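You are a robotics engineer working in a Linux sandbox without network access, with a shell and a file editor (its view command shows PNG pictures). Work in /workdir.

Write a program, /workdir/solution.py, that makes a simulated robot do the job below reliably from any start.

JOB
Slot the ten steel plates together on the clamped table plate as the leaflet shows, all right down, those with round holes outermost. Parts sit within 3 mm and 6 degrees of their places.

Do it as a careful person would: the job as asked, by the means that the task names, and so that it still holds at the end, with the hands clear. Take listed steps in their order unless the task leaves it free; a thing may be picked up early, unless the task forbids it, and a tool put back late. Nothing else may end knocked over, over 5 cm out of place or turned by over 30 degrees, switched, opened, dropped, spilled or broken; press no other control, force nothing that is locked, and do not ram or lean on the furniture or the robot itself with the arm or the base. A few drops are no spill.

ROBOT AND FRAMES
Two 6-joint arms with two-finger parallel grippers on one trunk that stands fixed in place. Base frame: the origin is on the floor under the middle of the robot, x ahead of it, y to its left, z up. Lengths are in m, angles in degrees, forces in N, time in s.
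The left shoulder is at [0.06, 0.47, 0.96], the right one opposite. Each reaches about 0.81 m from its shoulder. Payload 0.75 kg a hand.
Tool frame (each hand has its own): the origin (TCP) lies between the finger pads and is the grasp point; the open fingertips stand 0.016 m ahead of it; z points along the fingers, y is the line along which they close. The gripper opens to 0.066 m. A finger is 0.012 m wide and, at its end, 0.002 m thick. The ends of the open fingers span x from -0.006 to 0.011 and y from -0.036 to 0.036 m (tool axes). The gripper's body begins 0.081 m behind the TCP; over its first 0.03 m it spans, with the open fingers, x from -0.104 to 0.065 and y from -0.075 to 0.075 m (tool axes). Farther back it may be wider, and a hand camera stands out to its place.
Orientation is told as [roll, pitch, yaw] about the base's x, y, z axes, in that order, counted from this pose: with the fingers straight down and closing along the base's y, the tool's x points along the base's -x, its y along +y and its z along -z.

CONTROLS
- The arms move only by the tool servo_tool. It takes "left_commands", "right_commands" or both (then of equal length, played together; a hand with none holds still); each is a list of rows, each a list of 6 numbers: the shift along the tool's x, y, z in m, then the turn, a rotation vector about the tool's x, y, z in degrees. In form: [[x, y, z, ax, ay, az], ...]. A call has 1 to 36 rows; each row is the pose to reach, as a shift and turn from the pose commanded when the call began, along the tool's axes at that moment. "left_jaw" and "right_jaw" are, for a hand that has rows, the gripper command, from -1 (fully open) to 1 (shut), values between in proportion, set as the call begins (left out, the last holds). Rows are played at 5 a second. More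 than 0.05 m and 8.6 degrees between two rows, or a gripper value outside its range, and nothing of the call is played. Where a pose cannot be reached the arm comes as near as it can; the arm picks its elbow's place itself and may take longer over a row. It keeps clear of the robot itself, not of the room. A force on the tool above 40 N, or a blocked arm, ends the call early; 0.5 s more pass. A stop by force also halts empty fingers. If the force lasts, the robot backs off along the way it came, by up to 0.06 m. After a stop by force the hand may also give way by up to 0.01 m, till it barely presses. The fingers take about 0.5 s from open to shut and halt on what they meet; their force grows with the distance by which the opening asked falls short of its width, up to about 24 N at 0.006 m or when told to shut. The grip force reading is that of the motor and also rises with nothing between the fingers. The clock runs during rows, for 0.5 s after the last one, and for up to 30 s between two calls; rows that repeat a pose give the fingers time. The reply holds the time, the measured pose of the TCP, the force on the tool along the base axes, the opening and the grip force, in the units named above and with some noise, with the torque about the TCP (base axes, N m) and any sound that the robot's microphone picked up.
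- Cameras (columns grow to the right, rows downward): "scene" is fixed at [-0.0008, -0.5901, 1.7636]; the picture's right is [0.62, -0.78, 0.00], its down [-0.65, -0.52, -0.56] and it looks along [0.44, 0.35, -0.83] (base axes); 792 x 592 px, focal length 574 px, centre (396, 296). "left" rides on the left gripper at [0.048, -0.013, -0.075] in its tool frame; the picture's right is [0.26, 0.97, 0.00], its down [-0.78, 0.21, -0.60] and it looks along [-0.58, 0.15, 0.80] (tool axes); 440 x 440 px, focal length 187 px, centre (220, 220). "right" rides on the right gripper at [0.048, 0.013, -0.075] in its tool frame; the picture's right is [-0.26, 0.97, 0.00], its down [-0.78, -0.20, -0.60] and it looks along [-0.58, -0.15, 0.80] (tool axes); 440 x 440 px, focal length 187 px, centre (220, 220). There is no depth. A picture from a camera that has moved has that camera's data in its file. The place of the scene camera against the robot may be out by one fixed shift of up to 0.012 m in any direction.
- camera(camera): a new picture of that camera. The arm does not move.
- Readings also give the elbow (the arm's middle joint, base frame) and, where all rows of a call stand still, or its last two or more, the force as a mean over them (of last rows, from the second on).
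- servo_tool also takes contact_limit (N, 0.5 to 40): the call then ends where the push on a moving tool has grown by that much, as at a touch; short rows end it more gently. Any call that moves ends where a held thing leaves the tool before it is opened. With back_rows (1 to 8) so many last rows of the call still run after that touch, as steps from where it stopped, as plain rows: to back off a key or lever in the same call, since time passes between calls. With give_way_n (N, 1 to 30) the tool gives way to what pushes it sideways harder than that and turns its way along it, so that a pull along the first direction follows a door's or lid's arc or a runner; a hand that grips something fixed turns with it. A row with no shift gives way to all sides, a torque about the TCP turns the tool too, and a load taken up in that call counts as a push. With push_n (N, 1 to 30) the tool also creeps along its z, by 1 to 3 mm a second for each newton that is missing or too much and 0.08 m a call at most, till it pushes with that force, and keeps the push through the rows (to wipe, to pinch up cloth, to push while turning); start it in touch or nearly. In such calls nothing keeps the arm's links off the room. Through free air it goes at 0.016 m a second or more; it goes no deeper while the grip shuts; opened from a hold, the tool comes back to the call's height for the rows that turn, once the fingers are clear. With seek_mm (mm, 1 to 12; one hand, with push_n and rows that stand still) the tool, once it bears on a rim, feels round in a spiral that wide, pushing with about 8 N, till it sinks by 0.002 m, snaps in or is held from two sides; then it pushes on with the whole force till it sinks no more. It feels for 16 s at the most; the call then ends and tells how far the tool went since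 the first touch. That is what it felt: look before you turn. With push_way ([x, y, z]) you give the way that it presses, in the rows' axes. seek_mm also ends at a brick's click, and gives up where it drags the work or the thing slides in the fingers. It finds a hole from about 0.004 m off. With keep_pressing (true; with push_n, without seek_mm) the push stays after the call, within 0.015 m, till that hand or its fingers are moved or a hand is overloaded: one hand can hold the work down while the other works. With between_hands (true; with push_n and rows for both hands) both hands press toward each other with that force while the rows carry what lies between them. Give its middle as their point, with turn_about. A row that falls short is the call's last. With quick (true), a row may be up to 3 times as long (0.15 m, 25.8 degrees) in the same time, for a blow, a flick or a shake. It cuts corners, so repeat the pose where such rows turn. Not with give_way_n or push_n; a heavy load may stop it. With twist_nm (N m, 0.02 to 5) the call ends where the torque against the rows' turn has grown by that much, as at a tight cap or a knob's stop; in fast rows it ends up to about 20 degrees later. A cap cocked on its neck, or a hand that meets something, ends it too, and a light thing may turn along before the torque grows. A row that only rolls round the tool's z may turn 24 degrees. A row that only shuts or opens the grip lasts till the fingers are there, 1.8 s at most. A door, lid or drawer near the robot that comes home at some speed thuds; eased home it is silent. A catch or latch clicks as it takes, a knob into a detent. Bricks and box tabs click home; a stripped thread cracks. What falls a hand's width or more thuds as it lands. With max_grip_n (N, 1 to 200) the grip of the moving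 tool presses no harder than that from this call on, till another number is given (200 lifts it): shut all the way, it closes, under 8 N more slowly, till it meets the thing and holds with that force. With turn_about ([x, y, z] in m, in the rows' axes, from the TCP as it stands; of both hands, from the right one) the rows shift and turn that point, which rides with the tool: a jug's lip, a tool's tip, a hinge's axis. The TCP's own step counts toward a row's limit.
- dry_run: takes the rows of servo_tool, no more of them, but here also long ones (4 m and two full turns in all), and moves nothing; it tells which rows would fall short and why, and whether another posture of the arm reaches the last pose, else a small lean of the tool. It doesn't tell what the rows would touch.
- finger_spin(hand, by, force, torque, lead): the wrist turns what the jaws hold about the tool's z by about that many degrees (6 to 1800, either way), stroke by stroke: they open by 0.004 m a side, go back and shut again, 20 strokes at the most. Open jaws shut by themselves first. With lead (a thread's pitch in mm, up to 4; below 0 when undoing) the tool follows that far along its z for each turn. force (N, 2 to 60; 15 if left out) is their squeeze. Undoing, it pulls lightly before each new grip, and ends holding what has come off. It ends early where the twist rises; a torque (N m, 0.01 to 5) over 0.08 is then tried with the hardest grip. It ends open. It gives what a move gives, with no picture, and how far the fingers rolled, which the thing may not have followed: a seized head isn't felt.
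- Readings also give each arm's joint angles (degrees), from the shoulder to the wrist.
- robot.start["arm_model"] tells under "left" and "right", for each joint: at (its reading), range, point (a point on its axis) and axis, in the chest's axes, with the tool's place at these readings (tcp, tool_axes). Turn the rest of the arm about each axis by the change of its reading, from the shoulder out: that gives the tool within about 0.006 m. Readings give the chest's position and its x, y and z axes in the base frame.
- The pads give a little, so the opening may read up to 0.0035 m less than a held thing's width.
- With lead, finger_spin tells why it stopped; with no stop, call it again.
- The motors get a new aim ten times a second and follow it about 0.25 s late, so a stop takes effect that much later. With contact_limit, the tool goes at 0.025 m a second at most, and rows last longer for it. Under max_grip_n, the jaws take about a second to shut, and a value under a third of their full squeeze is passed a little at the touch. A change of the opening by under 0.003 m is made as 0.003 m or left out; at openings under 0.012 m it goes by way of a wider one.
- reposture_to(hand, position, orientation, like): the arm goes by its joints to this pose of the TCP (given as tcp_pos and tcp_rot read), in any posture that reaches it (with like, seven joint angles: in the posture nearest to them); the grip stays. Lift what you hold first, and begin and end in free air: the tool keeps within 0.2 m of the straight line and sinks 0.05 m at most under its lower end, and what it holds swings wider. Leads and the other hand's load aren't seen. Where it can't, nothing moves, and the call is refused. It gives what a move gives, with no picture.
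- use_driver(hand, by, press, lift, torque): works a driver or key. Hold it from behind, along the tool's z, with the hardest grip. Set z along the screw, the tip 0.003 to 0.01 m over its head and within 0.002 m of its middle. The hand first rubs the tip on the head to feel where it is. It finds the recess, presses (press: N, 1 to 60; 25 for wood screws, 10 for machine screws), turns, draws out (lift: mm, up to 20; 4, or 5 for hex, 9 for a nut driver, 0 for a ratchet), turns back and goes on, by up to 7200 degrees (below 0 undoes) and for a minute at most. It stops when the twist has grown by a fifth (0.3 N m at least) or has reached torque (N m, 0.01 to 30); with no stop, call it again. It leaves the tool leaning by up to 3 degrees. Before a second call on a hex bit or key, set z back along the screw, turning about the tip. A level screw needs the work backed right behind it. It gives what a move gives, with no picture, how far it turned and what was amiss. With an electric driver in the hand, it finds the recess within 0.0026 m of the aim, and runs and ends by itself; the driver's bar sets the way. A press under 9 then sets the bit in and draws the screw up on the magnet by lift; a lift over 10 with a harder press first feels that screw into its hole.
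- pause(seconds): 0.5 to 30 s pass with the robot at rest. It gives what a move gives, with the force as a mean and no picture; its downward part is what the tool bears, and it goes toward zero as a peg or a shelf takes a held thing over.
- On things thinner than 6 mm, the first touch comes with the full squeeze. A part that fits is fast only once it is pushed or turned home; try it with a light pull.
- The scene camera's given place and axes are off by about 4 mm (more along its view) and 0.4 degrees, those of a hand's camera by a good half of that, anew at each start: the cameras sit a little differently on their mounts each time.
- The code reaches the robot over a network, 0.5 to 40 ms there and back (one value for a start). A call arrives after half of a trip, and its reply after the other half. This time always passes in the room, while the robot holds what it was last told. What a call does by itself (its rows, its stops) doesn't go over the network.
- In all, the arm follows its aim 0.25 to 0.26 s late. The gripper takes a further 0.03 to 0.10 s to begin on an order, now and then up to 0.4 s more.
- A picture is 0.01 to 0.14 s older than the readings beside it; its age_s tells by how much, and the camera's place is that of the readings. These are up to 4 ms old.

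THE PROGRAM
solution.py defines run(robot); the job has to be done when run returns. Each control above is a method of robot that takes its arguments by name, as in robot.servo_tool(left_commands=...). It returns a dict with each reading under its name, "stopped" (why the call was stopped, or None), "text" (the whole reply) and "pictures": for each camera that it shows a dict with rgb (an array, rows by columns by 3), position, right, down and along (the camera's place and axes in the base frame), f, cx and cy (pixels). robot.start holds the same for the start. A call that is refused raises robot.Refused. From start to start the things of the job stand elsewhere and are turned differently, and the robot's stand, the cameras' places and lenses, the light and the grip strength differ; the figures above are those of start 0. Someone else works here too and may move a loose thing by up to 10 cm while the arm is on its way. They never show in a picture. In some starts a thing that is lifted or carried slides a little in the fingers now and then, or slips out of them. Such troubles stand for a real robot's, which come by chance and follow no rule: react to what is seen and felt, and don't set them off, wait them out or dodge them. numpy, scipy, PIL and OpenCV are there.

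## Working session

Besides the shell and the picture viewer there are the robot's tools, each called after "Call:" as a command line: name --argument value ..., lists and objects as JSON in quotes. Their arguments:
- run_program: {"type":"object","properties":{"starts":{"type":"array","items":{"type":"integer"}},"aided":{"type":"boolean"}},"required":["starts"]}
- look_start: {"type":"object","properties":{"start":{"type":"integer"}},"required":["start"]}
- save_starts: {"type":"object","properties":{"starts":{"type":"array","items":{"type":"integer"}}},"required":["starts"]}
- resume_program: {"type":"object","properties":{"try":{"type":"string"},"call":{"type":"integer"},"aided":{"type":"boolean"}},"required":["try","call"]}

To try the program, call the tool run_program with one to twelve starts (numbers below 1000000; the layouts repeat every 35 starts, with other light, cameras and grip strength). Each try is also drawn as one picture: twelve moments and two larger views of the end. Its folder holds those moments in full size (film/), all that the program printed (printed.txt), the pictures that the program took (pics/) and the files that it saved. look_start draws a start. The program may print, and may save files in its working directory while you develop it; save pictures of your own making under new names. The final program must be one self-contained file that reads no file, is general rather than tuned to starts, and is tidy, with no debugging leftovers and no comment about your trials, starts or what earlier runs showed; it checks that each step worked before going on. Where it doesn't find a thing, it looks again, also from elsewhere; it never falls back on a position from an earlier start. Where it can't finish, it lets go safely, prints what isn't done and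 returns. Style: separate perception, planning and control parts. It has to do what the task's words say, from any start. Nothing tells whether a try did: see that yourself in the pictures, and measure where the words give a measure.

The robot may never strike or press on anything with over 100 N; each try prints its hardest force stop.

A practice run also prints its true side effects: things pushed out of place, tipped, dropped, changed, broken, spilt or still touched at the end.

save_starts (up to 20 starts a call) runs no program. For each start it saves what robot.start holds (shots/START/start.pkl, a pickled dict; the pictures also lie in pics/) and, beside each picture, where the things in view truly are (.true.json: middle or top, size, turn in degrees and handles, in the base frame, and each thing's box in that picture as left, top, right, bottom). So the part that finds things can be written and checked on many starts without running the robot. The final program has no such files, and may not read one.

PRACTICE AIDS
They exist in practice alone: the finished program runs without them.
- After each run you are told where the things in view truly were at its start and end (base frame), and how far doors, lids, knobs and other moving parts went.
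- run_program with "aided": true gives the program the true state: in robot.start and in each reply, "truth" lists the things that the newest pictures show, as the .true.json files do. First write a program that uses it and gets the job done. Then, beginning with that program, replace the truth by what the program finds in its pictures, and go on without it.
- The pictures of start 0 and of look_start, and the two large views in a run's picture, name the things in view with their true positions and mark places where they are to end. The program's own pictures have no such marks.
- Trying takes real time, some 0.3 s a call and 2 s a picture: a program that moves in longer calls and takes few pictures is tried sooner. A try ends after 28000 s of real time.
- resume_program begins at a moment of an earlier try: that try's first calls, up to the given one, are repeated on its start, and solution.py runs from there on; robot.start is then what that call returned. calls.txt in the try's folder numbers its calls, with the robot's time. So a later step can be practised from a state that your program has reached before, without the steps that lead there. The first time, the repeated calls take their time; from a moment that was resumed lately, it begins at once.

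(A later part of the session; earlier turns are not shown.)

```bash
cd /workdir; cat src/c_arm.py
```

```text
# ======================================================================================
# Control: one arm, with its sag, its friction and the error of its readings
# ======================================================================================
FINGERS_DOWN = pose(axes=np.diag([-1.0, 1.0, -1.0]))
JOINTS = [0, 1, 3, 4, 5, 6]
OPEN = 0.066
STRETCHED, BENT, WELL_BENT = 29, 36, 50


class Trouble(Exception):
    """A step did not work."""


def tool_pose(reply, hand):
    axes = Rotation.from_euler('xyz', reply[hand + '_tcp_rot'], degrees=True).as_matrix()
    return pose(reply[hand + '_tcp_pos'], axes) @ FINGERS_DOWN


class Kinematics:
    def __init__(self, model, chest):
        self.rest = np.radians(model['at'])[JOINTS]
        self.limits = np.radians(model['range'])[JOINTS]
        self.points = apply(chest, np.array(model['point'])[JOINTS])
        axes = np.array(model['axis'])[JOINTS] @ chest[:3, :3].T
        self.axes = axes / np.linalg.norm(axes, axis=1, keepdims=True)
        self.tool = chest @ pose(model['tcp'], Rotation.from_matrix(np.array(model['tool_axes']).T).as_matrix())
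        self.shoulder, self.wrist = self.points[1], apply(inverse(self.tool), self.points[4])
        self.links = np.linalg.norm([self.points[2] - self.shoulder, self.points[4] - self.points[2]], axis=1)
        self.zeros = self.rest[1:3] - self.bends(self.tool)

    def bends(self, tool):
        """The upper arm's angle from upright and the elbow's bend that bring the wrist behind this tool pose."""
        (upper, fore), way = self.links, apply(tool, self.wrist) - self.shoulder
        bend = np.arccos(np.clip((way @ way - upper ** 2 - fore ** 2) / (2 * upper * fore), -1, 1))
        rise = np.arctan2(fore * np.sin(bend), upper + fore * np.cos(bend))
        return np.array([np.arctan2(np.hypot(*way[:2]), way[2]) - rise, bend])

    def posture(self, tool):
        """The joint angles for a pose with the elbow up and the wrist bent down."""
        way, rest = apply(tool, self.wrist) - self.shoulder, self.points[4] - self.shoulder
        waist = self.rest[0] + (np.arctan2(way[1], way[0]) - np.arctan2(rest[1], rest[0])) * self.axes[0, 2]
        angles = np.r_[waist, self.bends(tool) + self.zeros, 0, 1, 0]
        angles[5] = difference(self.forward(angles)[0], tool)[5] * np.sign(self.axes[5] @ self.tool[:3, 2])
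        angles = self.solve(tool, angles)[0]
        if np.sin(angles[4]) < 0:
            angles[3:] = angles[3] + np.pi, -angles[4], angles[5] + np.pi
        return (angles + np.pi) % (2 * np.pi) - np.pi

    def forward(self, angles):
        """The tool's pose, its Jacobian and the joints' places."""
        turns = Rotation.from_rotvec(self.axes * (angles - self.rest)[:, None]).as_matrix()
        chain, axes, points = np.eye(4), [], []
        for rotation, axis, point in zip(turns, self.axes, self.points):
            axes.append(chain[:3, :3] @ axis)
            points.append(apply(chain, point))
            chain = chain @ pose(point - rotation @ point, rotation)
        tool, axes, points = chain @ self.tool, np.array(axes), np.array(points)
        return tool, np.vstack([np.cross(axes, tool[:3, 3] - points).T, axes.T]), points

    def solve(self, target, angles):
        """Joint angles for a pose, near the given ones, and how far (m) they miss it."""
        angles, scale = np.array(angles), np.array([1, 1, 1, 0.2, 0.2, 0.2])
        for _ in range(40):
            tool, jacobian, _ = self.forward(angles)
            error = (difference(tool, target).reshape(2, 3) @ tool[:3, :3].T).ravel() * scale
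            if np.linalg.norm(error) < 1e-5:
                break
            jacobian = jacobian * scale[:, None]
            step = np.linalg.solve(jacobian.T @ jacobian + 2e-5 * np.eye(6), jacobian.T @ error)
            angles += step * min(1, 0.5 / np.abs(step).max())
            angles[2] = max(angles[2], 16 * DEG)
        return angles, np.linalg.norm(error)


class ReadingError:
    """Learns from pictures how far the tool truly is from where it is read (a Gaussian process)."""

    def __init__(self):
        self.places, self.errors, self.noises = [], [], []

    @staticmethod
    def place(reading, load):
        return np.r_[reading[:3, 3] / 0.25, reading[:3, :3].ravel() / 1.3, load / 6]

    @staticmethod
    def kernel(a, b):
        gap = np.linalg.norm(a[:, None] - b, axis=2)
        return (np.kron(np.ones_like(gap), spread(5, 2.2)) + np.kron(np.exp(-gap ** 2 / 2), spread(3, 1.2))
                + np.kron(np.exp(-gap / 0.4), spread(1.2, 0.4)))

    def add(self, reading, load, true, covariance):
        axes = np.kron(np.eye(2), true[:3, :3])
        self.places.append(self.place(reading, load))
        self.errors.append(np.r_[true[:3, 3] - reading[:3, 3],
                                 Rotation.from_matrix(true[:3, :3] @ reading[:3, :3].T).as_rotvec()])
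        self.noises.append(axes @ covariance @ axes.T)

    def at(self, reading, load):
        """The error (room axes) expected at a reading, and its covariance."""
        here = self.place(reading, load)[None]
        own = self.kernel(here, here)
        if not self.places:
            return np.zeros(6), own
        places = np.array(self.places)
        ages = np.arange(len(places))[::-1]
        near = np.argsort(np.linalg.norm(places - here, axis=1) + 0.002 * ages)[:14]
        known = self.kernel(places[near], places[near])
        for k, index in enumerate(near):
            known[6 * k:6 * k + 6, 6 * k:6 * k + 6] += self.noises[index] + spread(0.6, 0.25) * min(ages[index], 2)
        cross = self.kernel(here, places[near])
        gain = np.linalg.solve(known, cross.T).T
        return gain @ np.array(self.errors)[near].ravel(), own - gain @ cross.T

    @staticmethod
    def applied(reading, error):
        return pose(reading[:3, 3] + error[:3], Rotation.from_rotvec(error[3:]).as_matrix() @ reading[:3, :3])


class Arm:
    """Loads are lists of (force on the tool in room axes, where it acts in tool axes)."""
    STIFFNESS = np.array([60.0, 188.0, 270.0, 55.0, 60.0, 20.0])
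    FRICTION = np.array([0.13, 0.10, 0.12, 0.08, 0.17, 0.15]) * DEG
    SHOULDER_MARGIN, MOST_LAG = 2.5 * DEG, 3.85 * DEG

    def __init__(self, robot, hand):
        start = robot.start
        self.robot, self.hand, self.reply = robot, hand, start
        self.side = 1 if hand == 'left' else -1
        chest = pose(start['chest position'], np.array(start['chest axes']).T)
        self.kinematics = Kinematics(start['arm_model'][hand], chest)
        self.error = ReadingError()
        self.command = self.reading
        self.loads = []
        self.lag_bias = np.zeros((2, 6))

    @property
    def reading(self):
        return tool_pose(self.reply, self.hand)

    @property
    def width(self):
        return self.reply[self.hand + '_width']

    @property
    def angles(self):
        return self.kinematics.solve(self.reading, np.radians(self.reply[self.hand + '_joint angles'])[JOINTS])[0]

    @property
    def load(self):
        return -sum(force[2] for force, _ in self.loads)

    def believed(self):
        """The tool's true pose as far as it is known, and the covariance of that in tool axes."""
        error, covariance = self.error.at(self.reading, self.load)
        tool = self.error.applied(self.reading, error)
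        axes = np.kron(np.eye(2), tool[:3, :3])
        return tool, axes.T @ covariance @ axes

    @property
    def tool(self):
        return self.believed()[0]

    def reading_for(self, tool):
        return self.error.applied(tool, -self.error.at(tool, self.load)[0])

    def bends(self, tool):
        return self.kinematics.bends(self.reading_for(tool)) + self.kinematics.zeros

    def reaches(self, tool, bend=BENT):
        """Whether the arm reaches a pose with its elbow bent by at least so many degrees."""
        shoulder, elbow = self.bends(tool)
        return shoulder <= self.kinematics.limits[1, 1] - self.SHOULDER_MARGIN and elbow >= bend * DEG

    def at_ease(self, tool, bend=BENT):
        """Whether a pose is in reach and well off the wrist's limits and its stretched-out posture."""
        if not self.reaches(tool, bend):
            return False
        wrist, limits = self.kinematics.posture(self.reading_for(tool))[3:], self.kinematics.limits[3:]
        return (wrist > limits[:, 0] + 8 * DEG).all() and (wrist < limits[:, 1] - 8 * DEG).all() and wrist[1] > 13 * DEG

    def lags(self, angles, loads):
        """How far each joint stays from its command while it turns forward (row 0) and backward (row 1)."""
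        tool, jacobian, points = self.kinematics.forward(angles)
        wrist = -np.cross(jacobian[3:].T, points[4] - points)[:, 2]
        own = (wrist * (0, 6.1, 3.0, 0, 0, 0) - jacobian[2] * (0, 3.5, 2.6, 1.6, 1.1, 0)) / self.STIFFNESS
        wrench = sum((np.r_[force, np.cross(tool[:3, :3] @ point, force)] for force, point in loads), np.zeros(6))
        sag = own + wrench @ jacobian / self.STIFFNESS
        friction = self.FRICTION + 0.36 * np.abs(own) + 0.31 * np.abs(sag)
        return np.array([sag - friction, sag + friction]) + self.lag_bias

    def send(self, commands, jaw=None, **options):
        """Play commanded poses; steps too long for one row are split."""
        poses = [self.command]
        for command in commands:
            start = poses[-1]
            step = difference(start, command)
            count = int(np.ceil(max(np.linalg.norm(step[:3]) / 0.045, np.linalg.norm(step[3:]) / (7.5 * DEG), 1)))
            poses += [between(start, command, (k + 1) / count) for k in range(count)]
        if jaw is not None:
            options[self.hand + '_jaw'] = float(np.clip(1 - 2 * jaw / OPEN, -1, 1))
        for first in range(1, len(poses), 36):
            chunk = poses[first:first + 36]
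            rows = [(difference(self.command, p) / np.array([1, 1, 1, DEG, DEG, DEG])).tolist() for p in chunk]
            self.reply = self.robot.servo_tool(**{self.hand + '_commands': rows}, **options)
            self.command = chunk[-1]
            if self.reply['stopped']:
                self.command = self.reading
                raise Trouble('the %s arm was stopped: %s' % (self.hand, self.reply['stopped']))

    def track(self, path, loads, braced=False, **options):
        """Run along joint waypoints, one to a row, with each joint's lag taken up in advance."""
        previous = self.angles
        forward, backward = self.lags(previous, self.loads)
        lag = previous - self.kinematics.solve(self.command, previous)[0]
        state = np.clip((lag - forward) / np.maximum(backward - forward, 0.05 * DEG), -0.5, 1.5)
        way, commands = np.zeros(6), []
        for row, angles in enumerate(path[:1] + path):
            moving = np.abs(angles - previous) > 0.04 * DEG
            way = np.where(moving, np.sign(angles - previous), way)
            previous = np.where(moving & (row > 0), angles, previous)
            state = np.where(way == 0, state, way < 0)
            if braced:
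                state[1] = np.clip(state[2], 0.25, 0.8)
            share = min(row / min(len(path), 4), 1)
            forward, backward = (1 - share) * self.lags(angles, self.loads) + share * self.lags(angles, loads)
            lag = forward + state * np.maximum(backward - forward, 0.05 * DEG)
            commands.append(self.kinematics.forward(previous - lag)[0])
        self.loads = loads
        self.send(commands + commands[-1:] * 2, **options)
        return way

    def joint_path(self, tools, speed, braced):
        """Joint waypoints through true tool poses at a speed in m/s: along straight lines or, braced, by the joints."""
        here, path = self.reading, [self.angles]
        for goal in map(self.reading_for, tools):
            step = difference(here, goal)
            count = int(np.ceil(max(np.linalg.norm(step[:3]), 0.2 * np.linalg.norm(step[3:]), 1e-6) / (0.2 * speed)))
            for share in [1] if braced else np.arange(1, count + 1) / count:
                angles, miss = self.kinematics.solve(between(here, goal, share), path[-1])
                if miss > 0.004:
                    raise Trouble('the %s arm does not reach that far' % self.hand)
                if braced:
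                    angles[1] = path[0][1]
                path += list(np.linspace(path[-1], angles, 1 + (count if braced else 1))[1:])
            here = goal
        return path[1:]

    def move(self, *tools, speed=0.08, loads=None, free=True, braced=False, **options):
        """Move through true tool poses. In free air, what is left over improves the model of the lags."""
        path = self.joint_path(tools, speed, braced)
        if loads is not None:
            path += path[-1:] * (4 - len(path))
        way = self.track(path, self.loads if loads is None else loads, braced, **options)
        if free:
            left_over = np.clip(self.angles - path[-1], -0.5 * DEG, 0.5 * DEG)
            self.lag_bias += 0.35 * left_over * np.array([way > 0, way < 0])

    def nudge(self, tool):
        """Add what is missing to the command, the shoulder left at rest, so that friction gives way in the end."""
        angles = self.angles
        step = np.clip(self.kinematics.solve(self.reading_for(tool), angles)[0] - angles, -0.4 * DEG, 0.4 * DEG)
        step[1] = 0
        self.send([self.kinematics.forward(self.kinematics.solve(self.command, angles)[0] + step)[0]] * 2)

    def can_raise(self, loads):
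        """Whether the shoulder's motor is strong enough to raise these loads from here."""
        return self.lags(self.angles, loads)[1, 1] < self.MOST_LAG

    def swing(self, tool):
        """Go to a pose in free air by the joints."""
        goal = self.reading_for(tool)
        like = np.insert(np.degrees(self.kinematics.posture(goal)), 2, 0)
        orientation = Rotation.from_matrix((goal @ FINGERS_DOWN)[:3, :3]).as_euler('xyz', degrees=True)
        self.reply = self.robot.reposture_to(hand=self.hand, position=goal[:3, 3].tolist(),
                                             orientation=orientation.tolist(), like=like.tolist())
        self.command = goal

    def set_jaw(self, width, **options):
        self.send([self.command] * 5, jaw=width, **options)
```

```bash
cd /workdir; cat src/d_sight.py src/e_plan.py
```

```text
class Plate(Frame):
    def __init__(self, local, length, holed):
        super().__init__(local, shape=PLATE_SHAPES[length, holed])
        self.length, self.holed = length, holed
        self.seat = None

    def attach(self, parent):
        world = self.world
        self.parent, self.local = parent, inverse(parent.world) @ world if parent else world


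class Sight:
    """What is known of the table plate, the plates and the hands, kept up to date from pictures."""

    def __init__(self, robot, arms):
        self.robot, self.arms = robot, arms
        self.hands = {arm: Frame(arm.reading) for arm in arms}
        self.cameras = {arm: Frame(inverse(arm.reading) @ camera_pose(robot.start['pictures'][arm.hand]), self.hands[arm])
                        for arm in arms}
        self.table, self.plates = None, []

    @property
    def parts(self):
        return [self.table] + self.plates

    def update_hands(self):
        for arm, hand in self.hands.items():
            tool, covariance = arm.believed()
            hand.expect(tool, covariance + spread(1.5, 0.6))

    def hand_view(self, arm):
        view = View(self.robot.camera(camera=arm.hand)['pictures'][arm.hand], self.cameras[arm])
        for other, hand in self.hands.items():
            for piece in fingers(other.width) + ([] if other is arm else GRIPPER_BODY):
                view.hide(apply(hand.world, piece), 6 if other is arm else 4)
        return view

    def look(self, arms, plate=None, covariance=None, steady=False):
        """Place these hands' cameras against the parts at rest, and find one plate. Returns how well it shows."""
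        self.update_hands()
        views = [self.hand_view(arm) for arm in arms]
        resting = [part for part in self.parts if steady or part is not plate]
        free = [self.hands[arm] for arm in arms]
        for view, hand in zip(views, free):
            Fit([view], resting, [hand], self.parts).search()
        if plate:
            plate.expect(plate.local, covariance)
            Fit(views, [plate], [plate], self.parts).search()
        fit = Fit(views, self.parts, free + [plate] * bool(plate), self.parts)
        fit.refine((2, 1.5, 1.5))
        for k, arm in enumerate(arms):
            arm.error.add(arm.reading, arm.load, free[k].local, fit.covariance[6 * k:6 * k + 6, 6 * k:6 * k + 6])
        self.last = fit
        return min(support(view, [plate], self.parts) for view in views) if plate else None

    def measure_leans(self, plates):
        """Find in the last pictures how far these seated long plates lean."""
        for plate in plates:
            def score(lean):
                plate.local = plate.seat @ turn('x', -lean)
                return sum((Outline(view, plate, self.parts).support() - 0.25).sum() for view in self.last.views) - 0.3 * abs(lean)
            score(max(np.arange(-12, 12.1, 1.5), key=score))


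def support(view, parts, solids):
    values = np.concatenate([Outline(view, part, solids).support() for part in parts])
    return values.sum() / (len(values) + 5)


# ======================================================================================
# Planning. A plate's x points to the side that the hand leans to
# ======================================================================================
UP = np.array([0.0, 0.0, 1.0])
GRIP_DEPTH, FORK = 0.004, 0.013


def skin(corners, step):
    """Points all over the surface of a convex solid."""
    points = []
    for a, b, c in corners[ConvexHull(corners).simplices]:
        count = int(max(np.linalg.norm(b - a), np.linalg.norm(c - a)) / step) + 1
        points += [a + (b - a) * i / count + (c - a) * j / count for i in range(count + 1) for j in range(count + 1 - i)]
    points = np.array(points)
    return points[np.unique(np.round(points / step), axis=0, return_index=True)[1]]


FINGER_SKIN = skin(FINGER, 0.003)
BODY_SKIN = np.vstack([skin(piece, 0.008) for piece in GRIPPER_BODY])


def gripper_skin(tool, width):
    return apply(tool, np.vstack([(FINGER_SKIN + (0, width / 2, 0)) * (1, side, 1) for side in (-1, 1)] + [BODY_SKIN]))


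def clearance(points, plates):
    """How far the points stay from the plates."""
    gaps = [np.abs(apply(inverse(plate.world), points) - (0, 0, HEIGHT / 2)) - (plate.length / 2, THICK / 2, HEIGHT / 2)
            for plate in plates]
    return min([np.linalg.norm(np.maximum(gap, 0), axis=1).min() for gap in gaps] + [1.0])


def facing(place, direction):
    """A plate's pose, turned round if need be so that its x points that way."""
    return place if place[:3, 0] @ direction > 0 else place @ turn('z', 180)


def grip_pose(offset, lean, depth=GRIP_DEPTH):
    """The tool on a plate's top edge, leaning in the plate's plane, its camera on the upper side."""
    return shift(offset, 0, HEIGHT - depth) @ turn('y', lean) @ FINGERS_DOWN


def least_tilt(arm, tool_at, start=0, bend=BENT):
    """The least tilt at which the arm reaches tool_at(tilt)."""
    for tilt in np.arange(start, 45, 0.5):
        if arm.reaches(tool_at(tilt), bend):
            return tilt
    raise Trouble('a place is out of the %s arm\'s reach' % arm.hand)


def braced_tilt(arm, tool_at):
    """The tilt at which the arm reaches tool_at(tilt) with its shoulder as it stands."""
    shoulder, low, high = arm.angles[1], -20.0, 40.0
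    for _ in range(16):
        tilt = (low + high) / 2
        low, high = (tilt, high) if arm.bends(tool_at(tilt))[0] > shoulder else (low, tilt)
    return high


def in_reach(arm, place, grip, start=0, bend=BENT, pivot=0.0):
    """The place of a plate held by this grip, tilted toward the arm's shoulder as far as the reach calls for."""
    side = np.sign(apply(inverse(place), arm.kinematics.shoulder)[1])

    def tilted(tilt):
        return place @ shift(z=pivot) @ turn('x', -side * tilt) @ shift(z=-pivot)
    return tilted(least_tilt(arm, lambda tilt: tilted(tilt) @ grip, start, bend))


def tilt_of(plate):
    return -difference(plate.seat, plate.world)[3] / DEG


def perched(seat, tilt, across, height):
    """A long plate tilted toward the seat's y, with the low edge of its tabs at this place over the slots."""
    return seat @ shift(0, across, height) @ turn('x', -tilt) @ shift(0, -THICK / 2, TAB_DEPTH)


def wedged(seat, tilt):
    """A tilted long plate with its tabs as deep in the slots as the tilt lets them."""
    sine, cosine = np.sin(tilt * DEG), np.cos(tilt * DEG)
    depth = min((SLOT_WIDTH - THICK * cosine) / max(sine, 1e-3), TAB_DEPTH)
    return perched(seat, tilt, SLOT_WIDTH / 2 - depth * sine, -depth * cosine)


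TAB_EDGES = np.array([(x, THICK / 2, -TAB_DEPTH) for x in (-TAB_AT, TAB_AT)])


def tab_edges(place, seat):
    """Where the low edges of a long plate's two tabs lie in the seat's frame."""
    return apply(inverse(seat) @ place, TAB_EDGES)


def fork_pose(seat, offset, lean, tilt, across):
    """Open fingers astride a seated plate, the tip on the seat's y side that far from the plate's middle."""
    tip = shift(offset - 0.016 * np.sin(lean * DEG), across, HEIGHT - 0.012)
    return seat @ tip @ turn('x', -tilt) @ turn('y', lean) @ FINGERS_DOWN @ shift(0, -FORK / 2, -0.016)


def watching(target, heading, pitch, distance):
    """A tool pose from which the hand's camera sees a point past the open fingers."""
    return pose(target) @ turn('z', heading) @ turn('y', -pitch) @ FINGERS_DOWN @ shift(-0.015, 0, -distance)


def watch_pose(arm, seat, tool, plate):
    """A near pose for this arm to see a plate's face from, all the way from the other hand's tool pose to its seat."""
    target = apply(seat, (-0.02, 0, HEIGHT / 2))
    normal = seat[:3, 1] * np.sign(seat[:3, 1] @ (target - arm.kinematics.shoulder))
    face = np.arctan2(normal[1], normal[0]) / DEG
    aside = np.sign(np.cross(normal, target - arm.kinematics.shoulder)[2])
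    busy = np.vstack([gripper_skin(tool, 0.03)[::3], apply(tool @ plate.local, plate.shape.points[::20])])
    busy = cKDTree(np.vstack([busy, busy - UP * 0.04, busy - UP * 0.08]))
    for distance in np.arange(0.13, 0.35, 0.02):
        for swerve, pitch in ((25, 40), (35, 35), (10, 45), (35, 45), (45, 45)):
            tool = watching(target, face + aside * swerve, pitch, distance)
            if arm.at_ease(tool) and busy.query(gripper_skin(tool, OPEN)[::3], distance_upper_bound=0.1)[0].min() > 0.04:
                return tool
    raise Trouble('no place for the %s hand to watch from' % arm.hand)


def rest_pose(arm):
    """In front of the arm's shoulder, out of the other hand's way."""
    return pose(arm.kinematics.shoulder + (0.34, -0.17 * arm.side, 0.04)) @ turn('z', -30 * arm.side) @ FINGERS_DOWN
```

```bash
cd /workdir; cat src/f_job.py
```

```text
# ======================================================================================
# Control: a hand at work on a plate, with the other hand's camera looking on
# ======================================================================================
class Hand:
    CARRY, GAP, PERCH = 0.085, 0.020, 14

    def __init__(self, arm, sight):
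        self.arm, self.sight = arm, sight
        self.helper = None
        self.plate = None
        self.pads = np.eye(4)
        self.watching = False

    # ---- seeing -----------------------------------------------------------------------
    @property
    def place(self):
        return self.arm.tool @ self.plate.local

    @property
    def grip(self):
        return inverse(self.plate.local)

    def watch(self, seat):
        self.arm.swing(watch_pose(self.arm, seat, self.helper.arm.tool, self.helper.plate))
        self.watching = True

    def rest(self):
        self.arm.swing(rest_pose(self.arm))
        if self.arm.width < OPEN - 0.005:
            self.arm.set_jaw(OPEN)
        self.watching = False

    @property
    def eyes(self):
        return [self.arm] + [self.helper.arm] * self.helper.watching

    def see_held(self):
        """Measure how the plate lies in the fingers; it may have slid."""
        plate = self.plate
        pad = apply(self.grip, (0, 0, 0.005))
        for mm, degrees in (((2, 1.5, 2), (1.5, 1.5, 0.7)), ((8, 1.5, 6), (1.5, 10, 0.7))):
            before = plate.local
            if self.sight.look(self.eyes, plate, about(pad, spread(np.array(mm), np.array(degrees)))) > 0.4:
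                return
            plate.local = before
        raise Trouble('the plate is not seen in the %s hand' % self.arm.hand)

    def see_standing(self, plate, mm=(1.5, 1.5, 3), degrees=(4, 1.5, 1)):
        return self.sight.look(self.eyes, plate, spread(np.array(mm), np.array(degrees)))

    # ---- moving a held plate ----------------------------------------------------------
    def loads(self, support=0.0):
        """The plate's weight, less what it rests on bears."""
        return [((support - self.plate.shape.weight) * UP, apply(self.plate.local, (0, 0, HEIGHT / 2)))]

    def bring(self, *places, support=0.0, touching=False, **options):
        self.arm.move(*[place @ self.grip for place in places], loads=self.loads(support),
                      free=not (support or touching), **options)

    def braced(self, place_at):
        """The place_at(tilt) that the arm reaches with its shoulder at rest."""
        return place_at(braced_tilt(self.arm, lambda tilt: place_at(tilt) @ self.grip))

    def steer(self, place_at, speed=0.02, **options):
        """Move a long plate with the shoulder at rest, since it cannot lift it this far out. The tilt gives way."""
        self.bring(self.braced(place_at), speed=speed, braced=True, **options)

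    def offsets(self, place):
        """How far the plate's lower corners are from where they would be in this place: along, across, up."""
        corners = [(x, 0, 0) for x in (-0.075, 0.075)]
        return apply(inverse(place) @ self.place, corners) - corners

    def carry(self, place, tilt=0, bend=BENT):
        """Lift the plate out and carry it over the others to above this place."""
        arm, start = self.arm, self.place
        if self.plate.length == SHORT or arm.can_raise(self.loads()):
            self.bring(in_reach(arm, shift(z=0.032) @ start, self.grip), speed=0.04, touching=True)
            top = self.sight.table.world[2, 3] + self.CARRY
            self.bring(in_reach(arm, shift(z=top - start[2, 3]) @ start, self.grip),
                       in_reach(arm, shift(z=top - place[2, 3]) @ place, self.grip, tilt, bend), speed=0.12)
        else:
            top = start[2, 3] + HEIGHT + TAB_DEPTH + 0.014
            for spot, height, speed in ((start, start[2, 3] + 0.03, 0.04), (start, top, 0.04),
                                        (between(start, place, 0.5), top, 0.12), (place, top, 0.12)):
                self.steer(lambda tilt: shift(z=height - spot[2, 3]) @ spot @ turn('x', -tilt), speed, touching=True)

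    def show(self, seat):
        self.helper.watch(seat)
        self.see_held()
        self.pads = shift(0, apply(self.plate.local, apply(self.grip, (0, 0, 0.005)) * (1, 0, 1))[1], 0)

    # ---- taking and letting go --------------------------------------------------------
    def reach_for(self, plate, grip, bend=BENT, pivot=0.0):
        """Bring the open fingers down astride a plate's top edge."""
        arm, grip = self.arm, grip @ inverse(self.pads)

        def above(height):
            return in_reach(arm, shift(z=height) @ plate.world, grip, 0, bend, pivot) @ grip

        if np.linalg.norm(difference(arm.tool, above(0.09))[3:]) > 45 * DEG:
            arm.swing(above(0.11))
        arm.move(above(0.09), above(0.04), speed=0.15, jaw=self.GAP)
        for height in (0.02, 0.0):
            if self.sight.look([arm], plate, spread(1.0, 0.5), steady=True) < 0.4:
                raise Trouble('the plate is not where it was')
            arm.move(above(height), speed=0.04)

    def close_on(self, plate):
        self.arm.set_jaw(0)
        if not 0.002 < self.arm.width < 0.006:
            raise Trouble('the %s hand did not get hold of the plate' % self.arm.hand)
        self.sight.update_hands()
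        plate.attach(self.sight.hands[self.arm])
        pad = apply(inverse(plate.local), (0, 0, 0.005)) * (1, 0, 1)
        swing = Rotation.align_vectors([(0, np.sign(plate.local[1, 1]), 0)], [plate.local[:3, 1]])[0].as_matrix()
        plate.local = pose(apply(self.pads, (0, 0, 0.005)), swing @ plate.local[:3, :3]) @ pose(-pad)
        self.plate = plate

    def let_go(self):
        self.sight.update_hands()
        self.plate.attach(None)
        self.plate = None
        self.arm.set_jaw(FORK)
        self.arm.loads = []

    def rise(self, place, height, **options):
        """Raise the empty hand, tilting it about a plate's place if the reach calls for it."""
        grip = inverse(place) @ self.arm.tool
        self.arm.move(in_reach(self.arm, shift(z=height) @ place, grip, 0, STRETCHED) @ grip, **options)

    def withdraw(self, plate):
        self.rise(plate.world, 0.04, speed=0.04, jaw=self.GAP - 0.003)

    # ---- long plates ------------------------------------------------------------------
    def set_down(self, spot, bend):
        """Stand a long plate on the low edges of its tabs, tilted toward the robot."""
        def hovering(tilt):
            return perched(spot, tilt, 0, 0.016)

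        tilt = least_tilt(self.arm, lambda tilt: hovering(tilt) @ self.grip, self.PERCH, bend)
        if self.arm.bends(hovering(tilt) @ self.grip)[0] > self.arm.angles[1]:
            self.bring(hovering(tilt), speed=0.04)
        else:
            self.steer(hovering, 0.04)
        self.see_held()
        for _ in range(5):
            self.steer(lambda tilt: perched(spot, tilt, 0.0005, 0.006))
            miss = tab_edges(self.place, spot) - TAB_EDGES * (1, 0, 0) - (0, 0.0005, 0.006)
            if (np.abs(miss) < (0.0007, 0.001, 0.004)).all():
                break
        self.steer(lambda tilt: perched(spot, tilt, 0.0005, 0), support=self.plate.shape.weight)

    def tabs_in(self, seat):
        edges = tab_edges(self.place, seat)
        return edges[:, 2].max() < -0.0018 and np.abs(edges[:, 1]).max() < 0.004

    def creep(self, seat, across):
        """Slide a long plate on its tabs until their low edges lie this far across their slots."""
        for _ in range(14):
            edges = tab_edges(self.place, seat)
            miss = edges - TAB_EDGES * (1, 0, 0) - (0, across, 0)
            if np.abs(miss[:, :2]).max() < 0.0006 or edges[:, 2].max() < -0.003:
                return
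            height = min(edges[:, 2].mean() - 0.0003, -0.0005)
            self.arm.nudge(self.braced(lambda tilt: perched(seat, tilt, across, height)) @ self.grip)

    def drag_in(self, seat):
        """Draw the tabs across their slots until both have dropped in."""
        for attempt in range(8):
            edges = tab_edges(self.place, seat)
            if edges[:, 1].max() > 0.0027 or abs(edges[:, 0].mean()) > 0.0013 or attempt % 3 == 2:
                self.creep(seat, 0.0)
            self.creep(seat, 0.0026)
            across = np.clip(tab_edges(self.place, seat)[:, 1].mean(), 0.001, 0.003)
            self.steer(lambda tilt: perched(seat, tilt, across, -0.0035), support=self.plate.shape.weight + 1)
            self.see_held()
            if self.tabs_in(seat):
                return
        raise Trouble('the tabs of a long plate did not go into their slots')

    def slide_on(self, seat, grip):
        """Take a plate that stands on its tabs nearer its end, and slide it along to its seat."""
        arm, plate = self.arm, self.plate
        self.see_held()
        self.let_go()
        grip = grip @ inverse(self.pads)
        spot = seat @ shift(*tab_edges(plate.world, seat).mean(0)[:2])

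        def standing(tilt):
            return perched(spot, tilt, 0, 0)

        tilt = braced_tilt(arm, lambda tilt: standing(tilt) @ grip)
        tilt = least_tilt(arm, lambda tilt: standing(tilt) @ grip, max(tilt, self.PERCH), STRETCHED)
        arm.move(standing(tilt) @ grip @ shift(0, (THICK - FORK) / 2, 0), speed=0.03, free=False)
        plate.local = standing(tilt)
        self.see_standing(plate, (4, 2, 1), (3, 0.5, 1.5))
        self.close_on(plate)
        self.see_held()
        for along in (0.04, 0.005):
            self.steer(lambda tilt: perched(seat @ shift(along), tilt, 0, 0), support=plate.shape.weight)
        self.see_held()

    def stand_up(self, plate, offset, lean):
        """With the open fingers astride it, push a plate that leans in its slots upright, so that it sinks in."""
        across = 0.002 if tilt_of(plate) > 0 else 0.006
        for _ in range(5):
            def tool_at(tilt):
                return fork_pose(plate.seat, offset, lean, tilt, across) @ inverse(self.pads)
            self.arm.move(tool_at(braced_tilt(self.arm, tool_at)), speed=0.015, free=False, braced=True)
            plate.local = plate.seat
            self.see_standing(plate)
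            if abs(tilt_of(plate)) < 3:
                break
            across -= 0.0005 * tilt_of(plate)
        self.withdraw(plate)

    # ---- short plates -----------------------------------------------------------------
    def align(self, place, tolerance):
        for _ in range(5):
            self.bring(place, speed=0.025)
            if (np.abs(self.offsets(place)) < tolerance).all():
                break

    def pass_level(self, place, level, tolerance):
        """Lower the plate past a level at which edges meet, gently enough to leave the grip as it is."""
        for _ in range(5):
            self.bring(shift(z=level + 0.013) @ place, speed=0.04, touching=True)
            self.see_held()
            self.align(shift(z=level + 0.005) @ place, tolerance)
            self.bring(shift(z=level - 0.005) @ place, speed=0.015, support=0.5)
            self.see_held()
            if self.offsets(place)[:, 2].max() > level - 0.002:
                self.bring(shift(z=level - 0.007) @ place, speed=0.015, support=self.plate.shape.weight)
                self.see_held()
            if self.offsets(place)[:, 2].max() < level - 0.002:
                return
        raise Trouble('a short plate did not go down')

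    def release_height(self, place):
        others = [plate for plate in self.sight.plates if plate is not self.plate]
        return next(height for height in np.arange(0, 0.05, 0.002)
                    if clearance(gripper_skin(shift(z=height) @ place @ self.grip, FORK), others) > 0.003)

    def park(self, station):
        """Hang a short plate across the long ones, between their slots."""
        place = in_reach(self.arm, station, self.grip, 0, WELL_BENT, HEIGHT / 2)
        self.pass_level(place, HEIGHT / 2, (0.0008, 0.003, 0.003))
        self.bring(shift(z=self.release_height(place)) @ place, speed=0.02, support=self.plate.shape.weight / 2)
        plate, aside = self.plate, apply(inverse(station) @ self.place, (0, 0, HEIGHT / 2))[1]
        self.let_go()
        plate.local = station @ shift(0, aside, 0)
        self.withdraw(plate)
        self.see_standing(plate, (1, 3, 2), (0.5, 1, 1.5))

    def slot_in(self, seat):
        """Lower a short plate into the long ones' slots, as far as the fingers have room, and let it go."""
        for level in (HEIGHT, HEIGHT / 2):
            self.pass_level(seat, level, (0.0008, 0.0008, 0.003))
        self.bring(shift(z=self.release_height(seat)) @ seat, speed=0.02, support=self.plate.shape.weight / 2)
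        plate = self.plate
        self.let_go()
        plate.local = plate.seat = seat
        self.withdraw(plate)
        self.see_standing(plate, (1, 1, 6), (0.7, 1, 0.5))
```

```bash
cd /workdir; cat exp6.py exp_common.py dbg.py
```

```text
def run2(robot):
    L,R=Arm(robot,'left'),Arm(robot,'right'); S=Sight(robot,[L,R]); stub(S)
    HL,HR=Hand(L,S),Hand(R,S); HL.helper,HR.helper=HR,HL
    seats=[S.table.world@shift(x)@turn('z',90) for x in LONG_SEATS]
    HL.rest(); HR.rest(); done=[]
    for p,k in ((S.plates[3],2),(S.plates[0],1),(S.plates[2],3),(S.plates[1],0)):
        seat=seats[k]; SEAT[:]=[seat]; offset,lean=0.02,32
        say('=== plate',p.world[:3,3],'to',seat[:3,3])
        stop=seat@shift(0.085 if k==3 else 0)
        HL.reach_for(p,grip_pose(offset,lean)); HL.close_on(p); HL.carry(stop,HL.PERCH); HL.show(seat); tell(robot,p)
        HL.set_down(stop,STRETCHED if k==3 else BENT)
        if k==3: offset=0.105; HL.slide_on(seat,grip_pose(offset,lean,-0.002))
        HL.drag_in(seat)
        HL.let_go(); p.seat=seat; HL.stand_up(p,offset,lean); done.append(p)
        for _ in range(4):
            S.look(HL.eyes); S.measure_leans(done); say('   LEANS',[round(tilt_of(o),1) for o in done])
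            o=max(done,key=lambda o:abs(tilt_of(o)))
            if abs(tilt_of(o))<3.5: break
            HL.reach_for(o,grip_pose(0.105,lean,-0.002)); L.set_jaw(FORK); HL.stand_up(o,0.105,lean)
        tell(robot,p)
        HR.rest(); HL.rise(seat,0.05)
    seats=[S.table.world@shift(0,y)@turn('z',180) for y in SHORT_SEATS]
    station=S.table.world@shift(0,0,0.025)@turn('z',180)
    HL.rest()
    for p,k,lean in ((S.plates[9],1,26),(S.plates[7],4,32),(S.plates[5],3,36),(S.plates[4],2,42),(S.plates[6],5,34),(S.plates[8],0,26)):
        say('=== plate',p.world[:3,3],'to',k)
        H=HR; SEAT[:]=[seats[k]]
        H.reach_for(p,grip_pose(0.046,lean)); H.close_on(p)
        if k>2:
            SEAT[:]=[station]
            H.carry(station,0,WELL_BENT); H.show(station); H.park(station); tell(robot,p); HL.rest(); H.rise(station,0.05); H.rest()
            H=HL; SEAT[:]=[seats[k]]
            H.reach_for(p,grip_pose(0.046,40),WELL_BENT,HEIGHT/2); H.close_on(p)
        H.carry(seats[k]); H.show(seats[k]); H.slot_in(seats[k]); tell(robot,p)
        H.helper.rest(); H.rise(seats[k],0.05)
        if k>2: H.rest()
    HR.rest()

import pickle,time
np.set_printoptions(suppress=True,linewidth=200,precision=2)
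LOG=open('log.txt','w')
def say(*a): print(*a,file=LOG,flush=True)
def fmt(d): return np.round(d*np.r_[[1000]*3,[1/DEG]*3],1)
def wdiff(a,b): return np.r_[b[:3,3]-a[:3,3],Rotation.from_matrix(b[:3,:3]@a[:3,:3].T).as_rotvec()]
COUNT=[0]; SEAT=[]; DATA=[]
_look=Sight.look
def look(s,arms,plate=None,covariance=None,**kw):
    t0=time.time(); r=_look(s,arms,plate,covariance,**kw); n=COUNT[0]; COUNT[0]+=1
    txt='#%d '%n
    for a,v in zip(arms,s.last.views):
        h=s.hands[a]
        txt+=' %s surprise %s sup %.2f'%(a.hand[0],fmt(wdiff(h.expected,h.local)),support(v,[p for p in s.parts if p is not plate],s.parts))
        cv2.imwrite('f%03d_%s.png'%(n,a.hand),draw_fit(v,s.parts,s.parts)[...,::-1])
    if plate: txt+='\n      plate moved %s sup %s'%(fmt(difference(plate.expected,plate.local)),np.array([support(v,[plate],s.parts) for v in s.last.views]))+(' off %s tabs %s'%(fmt(difference(SEAT[0],plate.world)),(tab_edges(plate.world,SEAT[0])[:,1:]*1000).round(1).tolist()) if SEAT else '')
    say(txt,'t %.1f'%(time.time()-t0)); return r
Sight.look=look
_move=Arm.move
def move(a,*T,**kw):
    _move(a,*T,**kw); say('   go',a.hand[0],fmt(wdiff(T[-1],a.tool)),'q',np.degrees(a.angles).round(0),'F',a.reply[a.hand+'_wrist_force'],'w',a.width)
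Arm.move=move
_track=Arm.track
def track(a,path,loads,braced=False,**kw):
    q0=a.angles; way=_track(a,path,loads,braced,**kw); q=a.angles
    DATA.append(dict(hand=a.hand,q0=q0,q=q,goal=path[-1],cmd=a.kinematics.solve(a.command,q)[0],way=way,loads=loads,path=path,bias=a.lag_bias.copy(),F=a.reply[a.hand+'_wrist_force']))
    pickle.dump(DATA,open('data.pkl','wb')); return way
Arm.track=track
def traced(cls,name):
    f=getattr(cls,name)
    def g(*a,**k): say('>',name); return f(*a,**k)
    setattr(cls,name,g)
for n in 'reach_for carry let_go withdraw set_down drag_in slide_on creep stand_up slot_in park pass_level align'.split(): traced(Hand,n)
def stub(s):
    s.table=Frame(pose((0.58,0.005,0.754)),shape=TABLE_SHAPE)
    s.plates=[Plate(pose((x,0.31,0.748))@turn('z',90),LONG,bool(h)) for x,h in zip((0.502,0.554,0.606,0.658),(0,1,1,0))]
    s.plates+=[Plate(pose((0.58,-0.185-0.046*k,0.748))@turn('z',180),SHORT,k in (2,4)) for k in range(6)]
def tell(robot,plate):
    r=robot.camera(camera='scene'); c=apply(plate.world,(0,0,0.022 if plate.length==LONG else 0.025))
    T=[t for t in r.get('truth') or [] if t['name'][:4] in('long','shor')]
    if T:
        t=min(T,key=lambda t:np.linalg.norm(t['centre']-c)); say('   TRUTH',t['name'],t['centre'],t['yaw'],t['tilt'],t['foot_top_z'],'mine',c*1000,'tilt %.1f'%(np.arccos(plate.world[2,2])/DEG))

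_nudge=Arm.nudge
def nudge(a,T):
    _nudge(a,T); say('     nudge',fmt(wdiff(T,a.tool)),'F',a.reply[a.hand+'_wrist_force'])
Arm.nudge=nudge
def run(robot):
    try: run2(robot)
    except Trouble as e:
        import traceback; say(' / '.join(f.name for f in traceback.extract_tb(e.__traceback__)),e); print(e)
def draw_fit(view, parts, solids, scale=2, lift=0.7):
    im=cv2.resize((255*(view.rgb/255.)**lift).astype(np.uint8),None,fx=scale,fy=scale,interpolation=cv2.INTER_CUBIC)
    cs,_=cv2.findContours(cv2.resize(view.hidden,None,fx=scale,fy=scale,interpolation=0),cv2.RETR_LIST,cv2.CHAIN_APPROX_SIMPLE)
    cv2.drawContours(im,cs,-1,(0,150,255),1)
    for p in parts:
        o=Outline(view,p,solids)
        if not len(o): continue
        px=o.drawn()[1]; s=o.support()
        for (u,v),w in zip((px+0.5)*scale,s):
            u=int(u);v=int(v); im[v:v+1+(scale>2),u:u+1+(scale>2)]=(0,255,0) if w>0.35 else (255,0,0)
    return im
```

View /workdir/start0/pics/000_scene.png

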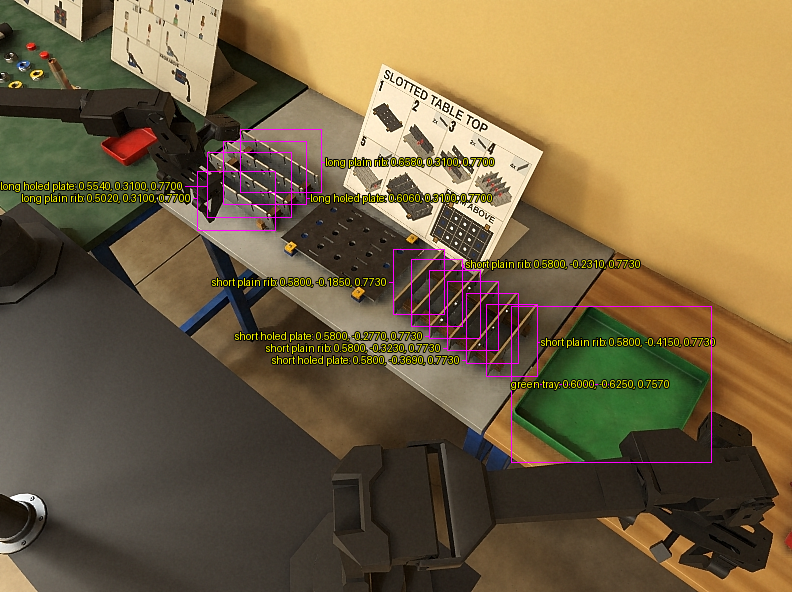

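```bash
cd /workdir; ls runs; ls runs/013_start2 | head -20; tail -45 runs/013_start9/log.txt | cut -c1-200
```

```text
002_start1
004_start2
005_start2
006_start2
006_start3
006_start4
007_start2
008_start2
009_start2
010_start2
010_start5
010_start6
011_start2
011_start3
011_start4
012_start2
012_start3
012_start4
013_start2
013_start3
013_start4
013_start7
013_start8
013_start9
calls.txt
data.pkl
f000_left.png
f001_left.png
f002_left.png
f002_right.png
f003_left.png
f003_right.png
f004_left.png
f004_right.png
f005_left.png
f005_right.png
f006_left.png
f006_right.png
f007_left.png
f008_left.png
f009_left.png
f009_right.png
f010_left.png
f010_right.png
> reach_for
   go r [ 0.3 -0.   1.5  0.2 -0.1 -0.1] q [  34.   30.  100.  -47.   27. -106.] F [1.8, 0.6, 3.0] w 0.0205
#54  r surprise [-0.5  0.2  0.3 -0.1  0.4 -0.1] sup 0.55
      plate moved [-0.   0.3  0.1 -0.1 -0.  -0.2] sup [0.55] off [ -0.  261.3  -5.9  -0.1  -0.   -0.2] tabs [[263.4, -11.9], [263.1, -11.9]] t 1.6
   go r [-0.6 -0.5  0.6 -0.1  0.1  0.2] q [  34.   32.  101.  -52.   25. -101.] F [0.6, 2.3, 3.6] w 0.0205
#55  r surprise [-0.1  0.2 -0.3  0.   0.1 -0.1] sup 0.54
      plate moved [-0.2 -0.1  0.5 -0.1  0.   0. ] sup [0.59] off [ -0.3 261.1  -5.5  -0.2  -0.   -0.1] tabs [[263.2, -11.5], [263.0, -11.5]] t 1.5
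   go r [-0.5 -0.4 -0.1 -0.1  0.1 -0.1] q [ 34.  35. 101. -57.  24. -95.] F [1.3, 1.9, 3.2] w 0.0205
> carry
   go r [ 1.6  0.   0.3  0.  -0.3  0. ] q [  34.   31.  101.  -50.   26. -103.] F [4.2, 2.2, -7.1] w 0.0036
   go r [-0.3 -0.5 -2.5 -0.   0.1  0. ] q [  51.   51.   51.  -29.   51. -111.] F [-10.5, -14.4, -2.6] w 0.0036
#56  r surprise [ 0.1  0.2 -0.1 -0.2  0.   0. ] sup 0.52 l surprise [-1.4  0.4 -0.3 -0.   0.2  0.1] sup 0.59
      plate moved [-0.3 -0.4 -0.5 -0.5 -0.1 -0.1] sup [0.65 0.72] off [  0.   -0.   56.9 -10.3  -0.3  -0. ] tabs [[0.8, 50.4], [0.9, 50.8]] t 2.9
> park
> pass_level
   go r [ 2.1 -0.7 -0.5  0.   0.  -0.2] q [  52.   54.   48.  -30.   52. -111.] F [-9.3, -14.8, -1.6] w 0.0036
#57  r surprise [-0.1  0.2 -0.  -0.1 -0.1 -0. ] sup 0.51 l surprise [ 1.1 -0.9 -0.  -0.5 -0.2 -0.2] sup 0.60
      plate moved [-0.   0.2 -0.2  0.1  0.1  0.1] sup [0.6 0.6] off [-2.1 -3.  37.6 -8.8  0.2 -0.2] tabs [[-1.7, 31.5], [-2.1, 31.2]] t 3.0
> align
   go r [ 0.9 -1.3 -3.3 -0.3 -0.1 -0.1] q [  52.   55.   49.  -31.   50. -110.] F [3.1, 2.6, -0.3] w 0.0036
   go r [ 1.4 -0.1  0.8 -0.2 -0.1  0.1] q [  52.   55.   49.  -31.   51. -110.] F [-0.1, 0.2, -8.5] w 0.0036
   go r [ 1.   0.3  2.1  0.4 -0.1 -0.1] q [  52.   54.   49.  -30.   51. -110.] F [13.3, 16.5, -5.1] w 0.0036
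   go r [ 0.2 -0.2 -0.4 -0.  -0.1  0. ] q [  52.   55.   49.  -31.   51. -110.] F [0.2, -1.3, 0.1] w 0.0036
   go r [ 0.3 -0.3 -1.4  0.1 -0.2 -0.2] q [  52.   55.   50.  -32.   49. -108.] F [3.6, 3.6, 0.4] w 0.0036
#58  r surprise [-0.5  0.1 -0.4 -0.  -0.1  0. ] sup 0.48 l surprise [ 0.2 -0.1 -0.2 -0.  -0.  -0.1] sup 0.60
      plate moved [-0.   0.2 -0.1  0.1 -0.1 -0. ] sup [0.56 0.62] off [-0.2 -3.5 18.6 -8.9  0.2 -0.2] tabs [[-2.2, 12.6], [-2.6, 12.2]] t 2.9
   go r [ 0.3 -1.2  0.4 -0.1 -0.1 -0.2] q [  52.   57.   51.  -33.   48. -107.] F [-8.4, -10.3, 3.1] w 0.0036
> let_go
> withdraw
   go r [ 0.3 -1.7 -1.4 -0.4  0.3 -0.1] q [  52.   54.   49.  -30.   52. -110.] F [-0.4, -0.4, -4.2] w 0.0166
#59  r surprise [ 0.3  0.1 -0.  -0.1  0.1  0. ] sup 0.49 l surprise [-0.   0.1 -0.2 -0.2 -0.  -0.1] sup 0.57
      plate moved [-0.2  0.2 -0.2 -0.2 -0.5 -0.4] sup [0.65 0.62] off [-0.2  1.6 -0.2 -0.2 -0.5 -0.4] tabs [[3.9, -6.6], [3.3, -5.7]] t 2.8
   TRUTH short plain rib [0.58, 0.003, 0.804] 0.0 0 [0.779, 0.829] mine [580.44   3.3  803.83] tilt 0.5
   go r [-0.1 -0.7 -0.9  0.1 -0.1  0.1] q [  52.   51.   45.  -28.   58. -115.] F [-0.2, 0.1, -5.7] w 0.0166
> reach_for
   go l [ 1.1  1.4 -0.9  0.1  0.1  0. ] q [  54.   53.   50.  -38.   52. -111.] F [-8.0, 12.1, 1.3] w 0.0202
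#60  l surprise [ 0.  -0.6 -0.2  0.1  0.2 -0.1] sup 0.53
      plate moved [-0.   0.3  0.4 -0.3 -0.   0.2] sup [0.71] off [-0.3 27.  25.2 -0.5 -0.5 -0.1] tabs [[29.0, 18.7], [28.8, 19.6]] t 1.6
   go l [ 0.   0.1  1.6 -0.2  0.2 -0.1] q [  54.   55.   51.  -39.   51. -110.] F [1.6, -3.1, 3.9] w 0.0202
#61  l surprise [-0.  -0.1 -0.3  0.  -0.1  0.1] sup 0.49
      plate moved [ 0.1  0.   0.1 -0.  -0.1 -0. ] sup [0.72] off [-0.2 27.  25.3 -0.5 -0.6 -0.1] tabs [[29.0, 18.7], [28.8, 19.8]] t 1.6
   go l [-0.7  0.6 -0.9 -0.1  0.4  0.1] q [  54.   57.   50.  -40.   50. -108.] F [-8.0, 10.1, 1.9] w 0.0202
> carry
   go l [ -0.2   4.4 -25.7   1.5   1.2  -0.1] q [  54.   57.   49.  -38.   52. -111.] F [11.0, -8.2, -20.3] w 0.0036
run / run2 / g / carry / bring / move / move / track / track / send the left arm was stopped: stopped in row 6 (left hand): the force on the tool passed its limit at 40 N (the readings are from after 
```

```bash
cd /workdir; tail -4 runs/013_start9/calls.txt | cut -c1-600; cat an5.py; python3 an5.py runs/013_start9/data.pkl 0 999 | tail -5; grep -n "LEANS" runs/013_start*/log.txt | cut -c1-100
```

```text
305 487.1 s servo_tool
306 488.9 s servo_tool
307 490.8 s servo_tool
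308 492.5 s servo_tool
import pickle,sys,numpy as np
np.set_printoptions(suppress=True,linewidth=220,precision=2)
D=pickle.load(open(sys.argv[1],'rb'))
for d in D[int(sys.argv[2]):int(sys.argv[3])]:
    g=np.degrees
    print(d['hand'][0],'q',g(d['q']).round(0),'want',g(d['goal']-d['q0']).round(1),'err',g(d['q']-d['goal']).round(2),'lag',g(d['q']-d['cmd']).round(2),'F',d['F'],'L%.0f'%-sum(f[2] for f,_ in d['loads']))
r q [  52.   51.   45.  -28.   58. -115.] want [ 0.  -2.5 -4.8  2.4  6.4 -4.3] err [-0.05 -0.35  0.89 -0.16 -0.65  0.27] lag [ 0.03  2.84  1.3   0.03 -0.61  0.22] F [-0.2, 0.1, -5.7] L0
l q [  54.   53.   50.  -38.   52. -111.] want [ 1.2  6.8 -1.2 -5.5 -1.6  3.6] err [-0.17  0.05  0.02  0.09 -0.02 -0.2 ] lag [-0.26  0.45  0.8   0.2   0.13 -0.26] F [-8.0, 12.1, 1.3] L0
l q [  54.   55.   51.  -39.   51. -110.] want [ 0.3  1.9  0.1 -1.3 -1.2  2.1] err [-0.09 -0.24  0.05  0.4   0.01 -0.31] lag [-0.24  0.18  0.27  0.55  0.15 -0.44] F [1.6, -3.1, 3.9] L0
l q [  54.   57.   50.  -40.   50. -108.] want [ 0.1  2.3 -0.3 -1.2 -1.1  1.4] err [-0.06 -0.09  0.18  0.42  0.03 -0.06] lag [-0.21  0.24  0.96  0.7   0.16 -0.3 ] F [-8.0, 10.1, 1.9] L0
l q [  54.   57.   49.  -38.   52. -111.] want [ 0.  -2.6 -1.1  1.8  2.9 -3. ] err [-0.28  2.56 -0.59  0.41 -0.13 -0.5 ] lag [-0.48  6.21  0.55  0.6  -0.21 -0.29] F [11.0, -8.2, -20.3] L2
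runs/013_start2/log.txt:41:   LEANS [np.float64(-0.0)]
runs/013_start2/log.txt:82:   LEANS [np.float64(-0.0), np.float64(-0.0)]
runs/013_start2/log.txt:141:   LEANS [np.float64(-0.0), np.float64(-0.0), np.float64(-0.0)]
runs/013_start2/log.txt:179:   LEANS [np.float64(-0.0), np.float64(-0.0), np.float64(-0.0), np.float
runs/013_start3/log.txt:64:   LEANS [np.float64(-0.0)]
runs/013_start3/log.txt:115:   LEANS [np.float64(-0.0), np.float64(-0.0)]
runs/013_start4/log.txt:40:   LEANS [np.float64(-0.0)]
runs/013_start4/log.txt:83:   LEANS [np.float64(-0.0), np.float64(-0.0)]
runs/013_start7/log.txt:43:   LEANS [np.float64(-0.0)]
runs/013_start7/log.txt:87:   LEANS [np.float64(-0.0), np.float64(-0.0)]
runs/013_start8/log.txt:45:   LEANS [np.float64(-0.0)]
runs/013_start8/log.txt:88:   LEANS [np.float64(-0.0), np.float64(-0.0)]
runs/013_start9/log.txt:47:   LEANS [np.float64(-1.5)]
runs/013_start9/log.txt:88:   LEANS [np.float64(-1.5), np.float64(-1.5)]
runs/013_start9/log.txt:145:   LEANS [np.float64(-1.5), np.float64(-1.5), np.float64(-1.5)]
runs/013_start9/log.txt:190:   LEANS [np.float64(-1.5), np.float64(-0.0), np.float64(-1.5), np.float
```

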